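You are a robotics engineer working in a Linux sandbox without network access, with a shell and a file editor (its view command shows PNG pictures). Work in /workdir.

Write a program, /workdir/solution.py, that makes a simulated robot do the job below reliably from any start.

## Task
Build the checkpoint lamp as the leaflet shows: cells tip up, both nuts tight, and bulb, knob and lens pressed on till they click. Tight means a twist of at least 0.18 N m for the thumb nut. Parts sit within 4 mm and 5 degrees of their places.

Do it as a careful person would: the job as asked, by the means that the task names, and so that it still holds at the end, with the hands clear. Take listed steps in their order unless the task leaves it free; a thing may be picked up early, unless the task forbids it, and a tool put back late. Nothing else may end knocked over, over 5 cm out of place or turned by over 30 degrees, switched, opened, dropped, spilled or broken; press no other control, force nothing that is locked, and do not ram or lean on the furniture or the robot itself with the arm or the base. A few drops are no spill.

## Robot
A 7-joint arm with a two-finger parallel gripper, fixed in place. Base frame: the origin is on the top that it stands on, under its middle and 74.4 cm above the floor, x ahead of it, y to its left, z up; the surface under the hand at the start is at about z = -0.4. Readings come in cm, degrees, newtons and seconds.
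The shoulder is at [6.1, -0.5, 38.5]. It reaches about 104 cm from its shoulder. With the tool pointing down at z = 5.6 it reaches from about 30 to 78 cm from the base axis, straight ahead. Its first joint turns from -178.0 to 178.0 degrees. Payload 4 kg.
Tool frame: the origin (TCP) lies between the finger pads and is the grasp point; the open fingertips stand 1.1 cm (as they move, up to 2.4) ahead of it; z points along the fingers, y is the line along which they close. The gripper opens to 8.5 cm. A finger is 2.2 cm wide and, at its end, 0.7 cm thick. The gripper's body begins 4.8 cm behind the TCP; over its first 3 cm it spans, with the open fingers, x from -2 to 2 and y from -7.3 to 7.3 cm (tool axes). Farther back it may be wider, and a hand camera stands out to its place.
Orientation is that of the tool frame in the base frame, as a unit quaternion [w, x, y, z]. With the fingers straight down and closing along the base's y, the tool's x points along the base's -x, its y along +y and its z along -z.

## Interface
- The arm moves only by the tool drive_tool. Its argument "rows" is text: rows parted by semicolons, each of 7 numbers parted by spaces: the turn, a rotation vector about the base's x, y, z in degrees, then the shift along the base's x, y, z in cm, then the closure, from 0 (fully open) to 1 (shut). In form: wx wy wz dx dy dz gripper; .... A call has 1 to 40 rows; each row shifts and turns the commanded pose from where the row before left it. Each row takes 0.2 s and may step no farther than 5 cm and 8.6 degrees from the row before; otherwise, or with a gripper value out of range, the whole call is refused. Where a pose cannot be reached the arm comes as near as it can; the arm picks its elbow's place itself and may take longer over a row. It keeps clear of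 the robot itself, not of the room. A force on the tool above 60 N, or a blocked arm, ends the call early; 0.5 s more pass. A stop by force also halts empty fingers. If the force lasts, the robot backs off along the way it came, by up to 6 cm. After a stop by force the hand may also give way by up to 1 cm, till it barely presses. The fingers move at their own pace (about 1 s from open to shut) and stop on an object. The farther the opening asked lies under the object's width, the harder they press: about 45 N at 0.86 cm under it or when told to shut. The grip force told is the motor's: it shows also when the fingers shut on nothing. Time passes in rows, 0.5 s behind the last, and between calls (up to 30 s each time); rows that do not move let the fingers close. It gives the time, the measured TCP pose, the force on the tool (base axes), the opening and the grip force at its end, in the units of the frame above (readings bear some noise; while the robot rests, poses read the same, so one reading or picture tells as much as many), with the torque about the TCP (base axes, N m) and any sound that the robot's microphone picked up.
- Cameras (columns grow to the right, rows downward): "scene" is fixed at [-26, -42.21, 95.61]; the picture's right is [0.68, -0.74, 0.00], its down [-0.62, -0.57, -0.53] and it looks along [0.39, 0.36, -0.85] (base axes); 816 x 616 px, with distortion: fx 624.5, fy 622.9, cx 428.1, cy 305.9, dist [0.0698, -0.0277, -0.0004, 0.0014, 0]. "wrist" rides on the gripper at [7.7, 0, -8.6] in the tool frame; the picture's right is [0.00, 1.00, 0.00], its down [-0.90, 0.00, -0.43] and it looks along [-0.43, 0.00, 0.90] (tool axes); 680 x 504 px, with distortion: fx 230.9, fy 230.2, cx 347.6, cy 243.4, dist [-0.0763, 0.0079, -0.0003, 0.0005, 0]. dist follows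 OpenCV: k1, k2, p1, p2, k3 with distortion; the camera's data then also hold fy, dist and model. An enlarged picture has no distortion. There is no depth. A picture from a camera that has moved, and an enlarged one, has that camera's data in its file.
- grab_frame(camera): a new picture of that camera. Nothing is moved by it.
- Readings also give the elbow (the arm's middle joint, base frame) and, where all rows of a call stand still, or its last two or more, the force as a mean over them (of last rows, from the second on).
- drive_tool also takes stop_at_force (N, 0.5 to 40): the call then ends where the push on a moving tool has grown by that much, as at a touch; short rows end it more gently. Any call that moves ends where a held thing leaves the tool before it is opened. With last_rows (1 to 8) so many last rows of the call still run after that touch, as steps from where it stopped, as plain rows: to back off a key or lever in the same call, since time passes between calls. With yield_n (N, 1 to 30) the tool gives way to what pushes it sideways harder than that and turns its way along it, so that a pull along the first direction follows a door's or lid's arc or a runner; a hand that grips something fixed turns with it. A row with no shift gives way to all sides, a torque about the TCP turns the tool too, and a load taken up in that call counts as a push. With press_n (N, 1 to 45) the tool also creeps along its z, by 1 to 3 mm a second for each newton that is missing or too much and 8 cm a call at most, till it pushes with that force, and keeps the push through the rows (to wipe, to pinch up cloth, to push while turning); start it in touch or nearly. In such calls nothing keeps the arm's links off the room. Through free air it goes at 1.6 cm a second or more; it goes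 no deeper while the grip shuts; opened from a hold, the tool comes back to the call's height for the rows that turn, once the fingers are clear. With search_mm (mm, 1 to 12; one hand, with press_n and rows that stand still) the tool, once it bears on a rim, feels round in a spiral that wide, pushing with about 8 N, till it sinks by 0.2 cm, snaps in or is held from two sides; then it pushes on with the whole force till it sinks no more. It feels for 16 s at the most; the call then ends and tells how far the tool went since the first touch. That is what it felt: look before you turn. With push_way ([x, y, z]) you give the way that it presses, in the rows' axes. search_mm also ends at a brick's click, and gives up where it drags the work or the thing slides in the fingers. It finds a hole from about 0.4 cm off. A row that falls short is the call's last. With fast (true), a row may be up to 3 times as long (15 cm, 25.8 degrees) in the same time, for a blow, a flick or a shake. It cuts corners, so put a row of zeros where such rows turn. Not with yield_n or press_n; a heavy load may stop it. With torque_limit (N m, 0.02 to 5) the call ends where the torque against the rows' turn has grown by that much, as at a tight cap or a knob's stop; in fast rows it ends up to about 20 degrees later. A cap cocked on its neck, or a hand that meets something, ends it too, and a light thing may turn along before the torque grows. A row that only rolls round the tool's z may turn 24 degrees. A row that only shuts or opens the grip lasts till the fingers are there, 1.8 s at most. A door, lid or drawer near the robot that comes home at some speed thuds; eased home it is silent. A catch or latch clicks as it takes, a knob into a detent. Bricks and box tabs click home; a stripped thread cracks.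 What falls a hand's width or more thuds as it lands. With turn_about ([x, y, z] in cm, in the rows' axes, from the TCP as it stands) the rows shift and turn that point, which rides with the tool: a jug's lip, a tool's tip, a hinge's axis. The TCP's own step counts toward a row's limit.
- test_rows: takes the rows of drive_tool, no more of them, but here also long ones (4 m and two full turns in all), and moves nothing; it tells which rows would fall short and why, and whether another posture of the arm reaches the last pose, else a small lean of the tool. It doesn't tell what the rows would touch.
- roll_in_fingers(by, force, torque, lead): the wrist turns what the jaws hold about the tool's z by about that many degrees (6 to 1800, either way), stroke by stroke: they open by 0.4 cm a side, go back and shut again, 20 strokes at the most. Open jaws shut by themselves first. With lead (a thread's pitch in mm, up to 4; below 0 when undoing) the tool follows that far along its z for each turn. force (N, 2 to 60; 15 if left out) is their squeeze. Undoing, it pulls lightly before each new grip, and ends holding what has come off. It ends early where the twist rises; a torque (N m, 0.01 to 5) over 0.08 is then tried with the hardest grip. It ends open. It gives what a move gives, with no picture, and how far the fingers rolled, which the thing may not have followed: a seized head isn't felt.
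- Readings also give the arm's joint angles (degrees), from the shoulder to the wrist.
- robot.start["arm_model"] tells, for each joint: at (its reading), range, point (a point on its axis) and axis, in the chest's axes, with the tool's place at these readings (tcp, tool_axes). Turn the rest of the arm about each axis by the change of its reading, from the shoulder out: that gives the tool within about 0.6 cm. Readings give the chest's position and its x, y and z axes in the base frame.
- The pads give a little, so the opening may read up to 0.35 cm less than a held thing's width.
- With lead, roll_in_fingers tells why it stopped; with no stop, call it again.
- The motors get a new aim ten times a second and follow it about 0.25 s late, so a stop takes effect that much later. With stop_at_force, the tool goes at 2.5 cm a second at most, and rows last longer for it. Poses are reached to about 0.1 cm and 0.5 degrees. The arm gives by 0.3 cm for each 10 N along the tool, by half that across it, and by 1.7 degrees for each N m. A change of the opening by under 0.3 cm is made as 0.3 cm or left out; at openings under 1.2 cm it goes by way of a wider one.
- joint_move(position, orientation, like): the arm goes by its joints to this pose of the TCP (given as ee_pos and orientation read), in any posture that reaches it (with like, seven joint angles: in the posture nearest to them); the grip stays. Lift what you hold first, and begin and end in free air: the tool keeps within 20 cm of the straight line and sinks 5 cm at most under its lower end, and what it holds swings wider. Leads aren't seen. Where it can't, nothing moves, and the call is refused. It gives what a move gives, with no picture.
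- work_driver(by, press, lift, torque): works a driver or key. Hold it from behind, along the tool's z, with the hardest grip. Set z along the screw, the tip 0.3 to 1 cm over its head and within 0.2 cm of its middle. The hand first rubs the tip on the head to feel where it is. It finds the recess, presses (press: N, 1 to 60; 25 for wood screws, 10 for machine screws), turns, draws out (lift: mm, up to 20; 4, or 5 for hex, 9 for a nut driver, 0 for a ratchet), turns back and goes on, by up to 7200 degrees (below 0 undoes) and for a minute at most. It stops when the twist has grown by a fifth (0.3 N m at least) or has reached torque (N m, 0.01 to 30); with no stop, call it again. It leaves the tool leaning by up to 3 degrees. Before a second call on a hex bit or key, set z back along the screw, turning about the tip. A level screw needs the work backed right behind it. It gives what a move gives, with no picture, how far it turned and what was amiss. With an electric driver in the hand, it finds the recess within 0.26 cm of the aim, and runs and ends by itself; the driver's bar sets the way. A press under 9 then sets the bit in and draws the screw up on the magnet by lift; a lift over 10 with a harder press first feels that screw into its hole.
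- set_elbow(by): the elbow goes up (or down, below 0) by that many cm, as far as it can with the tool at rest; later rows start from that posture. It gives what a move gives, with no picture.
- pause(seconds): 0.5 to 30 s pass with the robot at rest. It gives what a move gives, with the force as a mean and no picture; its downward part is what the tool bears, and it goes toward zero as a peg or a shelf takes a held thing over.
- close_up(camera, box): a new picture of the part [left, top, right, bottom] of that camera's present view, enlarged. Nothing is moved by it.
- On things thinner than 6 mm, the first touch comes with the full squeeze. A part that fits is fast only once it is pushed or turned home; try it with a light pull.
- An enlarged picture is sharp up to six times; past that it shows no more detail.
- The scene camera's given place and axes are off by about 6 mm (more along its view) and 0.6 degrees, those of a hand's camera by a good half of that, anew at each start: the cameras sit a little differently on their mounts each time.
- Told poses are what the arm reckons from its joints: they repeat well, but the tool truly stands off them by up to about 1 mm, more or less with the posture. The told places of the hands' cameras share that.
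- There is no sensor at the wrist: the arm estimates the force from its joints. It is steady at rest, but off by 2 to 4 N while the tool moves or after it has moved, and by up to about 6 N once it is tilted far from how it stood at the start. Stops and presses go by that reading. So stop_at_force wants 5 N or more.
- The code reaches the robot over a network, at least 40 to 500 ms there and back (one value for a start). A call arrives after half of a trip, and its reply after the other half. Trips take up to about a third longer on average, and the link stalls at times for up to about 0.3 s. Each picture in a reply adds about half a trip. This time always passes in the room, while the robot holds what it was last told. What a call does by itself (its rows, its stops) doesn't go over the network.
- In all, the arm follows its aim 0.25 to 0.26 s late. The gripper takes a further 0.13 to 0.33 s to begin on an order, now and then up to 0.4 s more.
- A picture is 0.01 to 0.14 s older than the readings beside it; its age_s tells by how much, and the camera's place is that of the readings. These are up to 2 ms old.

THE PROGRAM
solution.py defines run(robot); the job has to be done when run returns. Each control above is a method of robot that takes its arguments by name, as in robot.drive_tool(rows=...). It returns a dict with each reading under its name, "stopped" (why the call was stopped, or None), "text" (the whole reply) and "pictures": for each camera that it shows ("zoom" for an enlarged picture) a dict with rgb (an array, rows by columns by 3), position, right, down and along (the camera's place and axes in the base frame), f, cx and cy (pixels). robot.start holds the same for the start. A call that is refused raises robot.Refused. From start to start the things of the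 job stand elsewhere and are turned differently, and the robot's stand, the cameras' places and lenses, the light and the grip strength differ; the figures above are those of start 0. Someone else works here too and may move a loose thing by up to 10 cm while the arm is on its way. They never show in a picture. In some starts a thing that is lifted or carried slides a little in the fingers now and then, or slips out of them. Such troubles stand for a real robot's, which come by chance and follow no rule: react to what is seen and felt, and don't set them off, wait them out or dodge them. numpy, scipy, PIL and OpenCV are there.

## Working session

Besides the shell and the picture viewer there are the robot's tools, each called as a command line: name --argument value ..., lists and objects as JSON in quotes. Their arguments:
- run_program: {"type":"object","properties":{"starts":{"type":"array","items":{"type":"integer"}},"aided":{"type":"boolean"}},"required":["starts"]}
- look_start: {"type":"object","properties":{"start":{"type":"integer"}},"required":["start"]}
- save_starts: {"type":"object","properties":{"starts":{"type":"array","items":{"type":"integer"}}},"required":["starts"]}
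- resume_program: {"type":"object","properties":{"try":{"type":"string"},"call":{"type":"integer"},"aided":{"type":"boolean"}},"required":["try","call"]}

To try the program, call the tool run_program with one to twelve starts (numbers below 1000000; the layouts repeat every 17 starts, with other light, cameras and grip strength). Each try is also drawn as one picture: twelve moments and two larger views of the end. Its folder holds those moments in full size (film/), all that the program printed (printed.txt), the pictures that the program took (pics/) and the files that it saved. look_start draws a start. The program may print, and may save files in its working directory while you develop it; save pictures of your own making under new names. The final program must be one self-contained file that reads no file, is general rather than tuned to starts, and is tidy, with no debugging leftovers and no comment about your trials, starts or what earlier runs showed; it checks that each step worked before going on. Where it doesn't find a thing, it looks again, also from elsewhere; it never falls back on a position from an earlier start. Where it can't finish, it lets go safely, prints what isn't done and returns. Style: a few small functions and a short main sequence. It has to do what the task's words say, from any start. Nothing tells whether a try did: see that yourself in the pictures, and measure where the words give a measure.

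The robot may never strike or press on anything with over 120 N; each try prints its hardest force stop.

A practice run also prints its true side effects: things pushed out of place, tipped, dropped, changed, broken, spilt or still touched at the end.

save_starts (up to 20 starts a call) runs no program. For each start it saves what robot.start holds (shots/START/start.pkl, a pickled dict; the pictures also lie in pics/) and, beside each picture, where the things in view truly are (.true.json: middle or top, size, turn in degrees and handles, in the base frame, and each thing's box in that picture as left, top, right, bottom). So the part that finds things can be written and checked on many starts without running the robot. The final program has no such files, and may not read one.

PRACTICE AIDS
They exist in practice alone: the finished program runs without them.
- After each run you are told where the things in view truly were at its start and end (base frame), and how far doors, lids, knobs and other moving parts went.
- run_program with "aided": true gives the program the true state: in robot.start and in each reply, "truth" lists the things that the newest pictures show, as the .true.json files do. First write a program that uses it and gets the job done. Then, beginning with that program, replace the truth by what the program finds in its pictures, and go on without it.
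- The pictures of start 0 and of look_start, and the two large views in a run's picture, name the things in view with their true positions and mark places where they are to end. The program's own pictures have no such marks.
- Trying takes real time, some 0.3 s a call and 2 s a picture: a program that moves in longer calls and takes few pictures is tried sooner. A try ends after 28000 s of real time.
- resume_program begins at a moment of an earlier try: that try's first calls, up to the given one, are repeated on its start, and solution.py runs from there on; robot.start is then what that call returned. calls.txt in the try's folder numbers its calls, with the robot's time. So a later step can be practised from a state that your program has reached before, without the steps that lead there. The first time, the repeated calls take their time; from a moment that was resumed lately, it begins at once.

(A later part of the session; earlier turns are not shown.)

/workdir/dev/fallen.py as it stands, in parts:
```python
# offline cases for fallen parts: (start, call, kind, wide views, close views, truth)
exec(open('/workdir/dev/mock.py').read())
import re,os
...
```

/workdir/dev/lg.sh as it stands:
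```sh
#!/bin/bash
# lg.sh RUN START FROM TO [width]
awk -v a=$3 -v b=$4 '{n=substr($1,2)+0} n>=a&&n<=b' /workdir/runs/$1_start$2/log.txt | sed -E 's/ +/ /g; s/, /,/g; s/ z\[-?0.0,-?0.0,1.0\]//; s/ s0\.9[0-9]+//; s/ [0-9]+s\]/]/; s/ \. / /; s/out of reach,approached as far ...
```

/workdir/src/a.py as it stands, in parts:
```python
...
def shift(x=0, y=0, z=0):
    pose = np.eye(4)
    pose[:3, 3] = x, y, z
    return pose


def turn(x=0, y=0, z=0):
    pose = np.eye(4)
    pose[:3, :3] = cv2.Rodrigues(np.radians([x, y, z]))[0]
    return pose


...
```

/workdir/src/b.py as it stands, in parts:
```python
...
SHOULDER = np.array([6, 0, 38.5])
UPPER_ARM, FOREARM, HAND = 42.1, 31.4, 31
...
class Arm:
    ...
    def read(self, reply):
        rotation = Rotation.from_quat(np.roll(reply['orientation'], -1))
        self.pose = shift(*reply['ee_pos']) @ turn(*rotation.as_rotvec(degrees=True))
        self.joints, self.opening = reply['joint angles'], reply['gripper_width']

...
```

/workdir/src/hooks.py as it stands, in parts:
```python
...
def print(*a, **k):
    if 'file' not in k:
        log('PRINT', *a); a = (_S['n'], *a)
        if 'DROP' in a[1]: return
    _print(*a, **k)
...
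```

View /workdir/m.png

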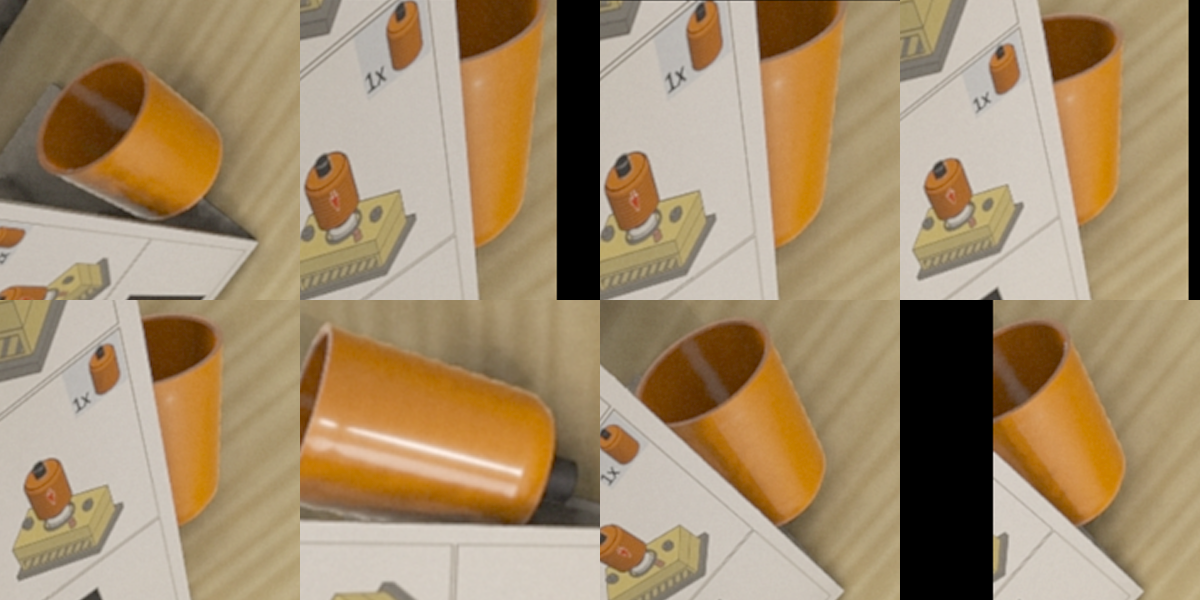

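```bash
cd /workdir && cat > /tmp/j.py <<'E'
exec(open('/workdir/dev/mock.py').read())
def tool_pose(joints):
    heading, lean, swivel, bend, twist, flex, roll = joints
    return (shift(*SHOULDER) @ turn(z=heading) @ turn(y=lean) @ shift(z=UPPER_ARM) @ turn(z=-swivel) @ turn(y=bend) @ shift(z=FOREARM) @ turn(z=-twist) @ turn(y=flex) @ turn(z=180 - roll) @ shift(z=HAND))
print(tool_pose([13.1, 31.5, 42.9, 95.2, -23.6, 62.7, -143.6]))
for a,b in (([90,44,2,115,-82,-36,30],[78,30,0,106,6,27,-53]),([-48,43,-7,126,68,-36,-13],[-31,26,0,115,-6,25,51]),([17,40,-59,107,-135,-54,164],[44,27,0,104,0,49,58]),([36,66,-86,105,-96,-75,69],[89,45,0,115,-81,-38,29])):
    print([tool_pose(np.add(a,s*np.subtract(b,a)))[:3,3].round(1).tolist() for s in np.linspace(0,1,6)])
E
python3 /tmp/j.py; dev/lg.sh 021 207 395 417 170 | grep -v -E "fit <"; dev/lg.sh 021 208 470 478 200; dev/lg.sh 021 216 512 517 200;  grep -B3 "lens: it slipped" runs/019_start27/log.txt | cut -c1-200; grep -A6 REFUSED runs/021_start209/log.txt | cut -c1-170
```

```text
[[ -1.     0.     0.    49.83]
 [  0.     1.    -0.   -11.66]
 [ -0.    -0.    -1.    29.  ]
 [  0.     0.     0.     1.  ]]
[[25.9, 51.4, 17.4], [21.1, 57.6, 18.7], [16.5, 59.9, 20.1], [13.8, 58.9, 21.0], [14.2, 55.4, 21.6], [18.2, 50.5, 22.8]]
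[[52.7, -17.7, 16.8], [52.4, -24.4, 16.6], [50.6, -28.6, 17.4], [48.3, -29.6, 18.6], [46.5, -27.5, 20.0], [45.9, -22.4, 21.9]]
[[31.7, 36.2, 22.9], [42.4, 45.5, 25.8], [43.9, 52.8, 30.2], [39.2, 53.9, 30.1], [35.4, 45.8, 26.0], [36.8, 29.7, 24.4]]
[[17.3, 51.6, 20.7], [16.3, 51.3, 15.2], [17.3, 50.7, 11.9], [19.7, 50.5, 11.1], [22.8, 50.8, 12.9], [25.7, 51.3, 16.8]]
[395] drive 1 [27.22,17.68,2.38] F [-0.4,0.4,1.4] Tz -0.16 w 2.11 q [40,52,0,138,-2,-11,-18] 
[395] pick -> 
[396] drive 5 [27.21,17.72,15.45] F [0.9,0.5,-0.1] Tz -0.03 w 2.11 q [41,26,2,137,-2,17,-18] 
[397] joint [29.8,33.14,15.39] F [1.1,0.6,1.3] Tz -0.14 w 2.11 q [54,35,0,113,0,32,-29] 
[398] joint [26.43,52.46,15.33] F [1.1,0.8,0.9] Tz 0.0 w 2.11 q [69,49,0,80,0,51,-39] 
[399] drive 11 stop_a=10 [26.4,52.41,4.34] F [0.1,2.2,1.5] Tz 0.12 w 2.11 q [69,60,0,81,0,39,-39] 
[400] drive 18 stop_a=6 [26.47,52.52,2.38] F [-0.5,2.1,2.8] Tz -0.13 w 2.11 q [68,62,0,80,0,38,-38] STOP 13: TOUCH
[401] drive 8 stop_a=6 [26.43,52.49,2.38] F [0.5,2.0,2.0] Tz -0.07 w 2.11 q [69,62,0,80,0,38,-38] STOP 4: TOUCH
[402] drive 1 [26.43,52.44,2.38] F [0.5,1.9,1.6] Tz -0.09 w 2.92 q [69,62,0,80,0,38,-38] 
[403] drive 3 [26.42,52.38,9.41] F [0.0,0.6,1.0] Tz -0.08 w 2.92 q [69,55,0,81,0,44,-38] 
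[404] joint [23.51,44.93,30.02] F [0.1,2.2,-0.1] Tz -0.05 w 2.92 q [67,21,-2,103,1,43,-1] 
[406] find_loose bulb -> <bulb [29.77 54.07 0.76] z[-0.868,-0.496,0.0] yaw-150.3 sc0.50>
[407] joint [29.21,32.55,29.96] F [0.2,1.5,-0.1] Tz -0.04 w 2.92 q [53,14,-1,113,0,44,0] 
[410] joint [24.36,45.27,29.91] F [-0.7,2.0,-0.9] Tz -0.28 w 2.92 q [67,22,-1,102,1,43,-1] 
[412] find_loose bulb -> <bulb [29.84 54.03 0.76] z[-0.869,-0.496,0.0] yaw-150.3 sc0.43>
[412] locate bulb -> <bulb [29.84 54.03 0.76] z[-0.869,-0.496,0.0] yaw-150.3 sc0.43>
[412] find_loose lens -> <lens [48.56 44.77 -0.31] yaw0.0 sc0.01>
[412] cheapest -> <plan 6.0 [69.0,55.0,2.0,-29.0,-35.0,-39.0] [51.0,47.0,14.0,-35.0,28.0,52.0]>
[412] cheapest -> <plan 8.4 [68.0,56.0,2.0,6.0,8.0,-39.0] [69.0,56.0,2.0,6.0,8.0,-39.0]>
[412] cheapest -> <plan 14.1 ENDS [68.0,57.0,2.0,-0.0,-0.0,52.0] [68.0,57.0,2.0,-0.0,-0.0,52.0]>
[412] cheapest -> <plan 8.4 [68.0,56.0,2.0,6.0,8.0,-39.0] [69.0,56.0,2.0,6.0,8.0,-39.0]>
[413] drive 1 [24.42,45.19,29.91] F [0.1,1.9,-0.4] Tz -0.23 w 2.92 q [66,22,-2,102,1,43,-1] 
[414] joint [17.72,50.4,15.27] F [-0.3,0.3,-0.1] Tz 0.06 w 2.92 q [79,38,1,109,8,16,-56] 
[415] joint [25.67,51.69,10.49] F [0.6,2.5,-2.0] Tz -0.25 w 2.92 q [89,54,1,114,-72,-39,16] 
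[416] drive 6 stop_a=10 [25.7,51.67,5.44] F [1.1,2.6,-1.0] Tz -0.21 w 2.92 q [89,62,0,111,-66,-42,9] 
[417] measure bulb score 0.29
[470] drive 1 [28.66,-55.23,30.03] F [-2.2,0.9,1.7] Tz -0.08 w 3.6 q [-67,32,1,87,-1,42,0] 
[471] joint [31.99,-59.11,12.78] F [-1.8,-0.7,0.3] Tz -0.12 w 3.6 q [-66,61,1,57,-1,62,-4] 
[472] fit <lens [ 32.03 -59.37 -0.61] yaw0.0 sc0.76> d [ 0. 0. 0. 0.04 -0.18 0. ] 
[472] measure lens score 0.53
[473] drive 5 stop_a=6 [32.06,-59.44,11.98] F [-1.5,-0.3,-0.3] Tz -0.12 w 3.6 q [-66,62,1,56,-1,62,-3] 
[474] drive 9 stop_a=6 [31.98,-59.35,10.29] F [-0.6,-0.8,0.9] Tz 0.04 w 3.6 q [-66,64,1,57,-1,59,-3] 
[475] drive 2 stop_a=6 [32.1,-59.3,10.0] F [1.1,-0.6,2.0] Tz -0.08 w 3.6 q [-66,64,1,57,-1,59,-3] 
[476] drive 1 [32.09,-59.43,9.98] F [-0.4,-0.5,2.1] Tz -0.14 w 2.76 q [-66,64,1,57,-1,59,-3] 
[476] pick -> 
[477] drive 6 [32.1,-59.32,27.22] F [-1.7,0.3,-0.1] Tz -0.05 w 0.0 q [-66,53,2,47,-1,80,-3] heard: thud / STOP 6: the held thing left the tool; the commanded pose is now the measured one
[477] sight_lamp FAILED it slipped out of the fingers
[477] aim FAILED it slipped out of the fingers
[477] PRINT lens: it slipped out of the fingers
[478] drive 1 [32.1,-59.33,27.24] F [-2.1,0.2,-0.6] Tz -0.07 w 0.79 q [-66,53,2,47,-1,80,-3] 
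[512] drive 4 stop_a=6 [27.84,-40.79,12.35] F [-2.1,1.8,-1.4] Tz 0.19 w 3.46 q [-61,43,1,103,-2,34,3] 
[513] drive 9 stop_a=6 [27.83,-40.79,10.63] F [-2.5,-0.2,0.5] Tz 0.16 w 3.46 q [-61,45,1,103,-2,32,4] 
[514] drive 2 stop_a=6 [27.86,-40.82,10.4] F [-2.9,1.0,0.8] Tz 0.08 w 3.46 q [-61,45,1,103,-2,32,4] 
[515] drive 1 [27.85,-40.8,10.39] F [-2.6,0.6,0.9] Tz 0.12 w 2.73 q [-61,45,1,103,-2,32,3] 
[515] pick -> 
[516] drive 6 [27.81,-40.74,22.18] F [-1.9,-0.7,-1.5] Tz -0.15 w 0.0 q [-62,32,0,99,0,48,2] STOP 5: the held thing left the tool; the commanded pose is now the measured one
[516] sight_lamp FAILED it slipped out of the fingers
[516] aim FAILED it slipped out of the fingers
[516] PRINT lens: it slipped out of the fingers
[517] drive 1 [27.81,-40.74,22.18] F [-0.6,-0.6,-1.4] Tz -0.14 w 0.8 q [-62,33,0,99,0,48,2] 
[469 1126s]    . drive 7 [39.56, 7.86, 23.42] F [1.8, -1.8, 0.4] Tz 0.23 w 0.0 q [13, 19, 0, 120, 0, 40, -24] heard: thud / hardest press of base, trunk or arm so far: 69 N / stops so far: 1 / stopped
[469 1126s] sight_lamp FAILED it slipped out of the fingers
[469 1126s] aim FAILED it slipped out of the fingers
[469 1126s] PRINT lens: it slipped out of the fingers
[388 1077s]    . REFUSED joint_move [25. 31. 23.] [ 61.  17.   0. 126.   5.  28. -65.] it found no way there; nothing moved
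[389 1080s]    . drive 9 [24.83, 30.81, 22.75] F [0.1, 1.0, -0.9] Tz -0.03 w 2.11 q [28, 23, -41, 125, -146, -33, 86] 
[389 1080s]    . REFUSED joint_move [29. 21. 23.] [ 45.  13.   0. 132.   3.  29. -27.] it found no way there; nothing moved
[390 1082s]    . drive 8 [28.62, 21.04, 23.14] F [-0.3, 0.2, -0.8] Tz -0.1 w 2.11 q [3, 20, -51, 131, -146, -34, 121] 
[390 1082s]    . REFUSED joint_move [33. 14. 24.] [ 28.  12.   0. 131.   2.  32.  11.] it found no way there; nothing moved
[391 1085s]    . drive 8 [32.65, 13.69, 23.57] F [-0.9, 1.7, 1.1] Tz -0.22 w 2.11 q [-20, 24, -62, 130, -144, -40, 154] 
[391 1085s]    . REFUSED joint_move [34.  6. 24.] [ 12.  12.   0. 130.   1.  36.  49.] it found no way there; nothing moved
[392 1087s]    . drive 8 [34.31, 5.75, 23.96] F [-0.5, 1.2, -0.7] Tz -0.2 w 2.11 q [-45, 39, -84, 129, -130, -56, 173] 
[392 1087s]    . REFUSED joint_move [34. -1. 24.] [ -2.  12.   0. 130.   0.  39.  82.] it found no way there; nothing moved
[393 1090s]    . drive 7 [34.01, -1.13, 24.24] F [0.6, 2.1, -0.5] Tz -0.08 w 2.11 q [-50, 76, -115, 129, -117, -99, 175] 
[394 1090s]   TRUE plug-in bulb off [ 0.14  0.13 -0.21] tool [0.16 0.11 0.21] tilt 45 yaw 62.0 .708] yaw-100.2 s0.978 sc0.76>
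[394 1090s]   fit <cover [35.    4.21  4.14] z[-0.0, 0.0, 1.0] yaw92.6 s0.978 sc0.79> d [-0.   -0.    0.11  0.04  0.02  0.  ] 
[394 1090s] sight_lamp -> 
[394 1090s] aim -> [35.2   5.69 13.44][-42.7, 14.5, 71.7]
[395 1091s]    . set_e  by=30 [33.99, -1.1, 24.24] F [0.7, 2.1, -0.4] Tz -0.07 w 2.11 q [-50, 75, -115, 129, -117, -99, 175] out of reach, approached as far as the arm ca
[395 1091s]    . REFUSED joint_move [37. 17. 24.] [ 28.  19.   0. 119.   0.  42.  54.] it found no way there; nothing moved
[396 1094s]    . drive 9 [36.71, 16.63, 23.95] F [-0.9, -2.8, 0.2] Tz -0.11 w 2.11 q [-19, 71, -104, 117, -113, -92, 162] 
[396 1094s]    . REFUSED joint_move [35.  6. 17.] [ 40.  45.   0. 112.  32.  64.  18.] it found no way there; nothing moved
[397 1097s]    . drive 12 [35.2, 5.65, 17.47] F [-0.3, 0.2, -0.3] Tz -0.17 w 2.11 q [2, 70, -67, 110, -119, -105, 160] 
[398 1098s]    . drive 1 stop_a=10 [35.16, 5.72, 16.61] F [1.5, 1.3, 1.9] Tz -0.11 w 2.11 q [2, 71, -66, 111, -118, -104, 160] 
[399 1100s]    . drive 4 stop_a=6 [35.22, 5.65, 15.71] F [1.8, 1.2, 0.2] Tz -0.18 w 2.11 q [2, 72, -65, 110, -117, -104, 160] 
[400 1101s]    . drive 2 stop_a=6 [35.21, 5.69, 15.38] F [0.9, 0.9, 0.1] Tz -0.09 w 2.11 q [2, 72, -65, 110, -117, -103, 160] 
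[401 1102s]    . drive 3 stop_a=6 [35.25, 5.69, 14.96] F [0.8, 0.6, 1.4] Tz 0.05 w 2.11 q [2, 73, -65, 110, -116, -103, 159] 
[402 1105s]    . drive 12 stop_a=6 [35.21, 5.72, 13.64] F [-1.4, 1.4, 1.9] Tz 0.0 w 2.11 q [3, 74, -63, 110, -115, -102, 158] stopped in row 10: TOUCH
```

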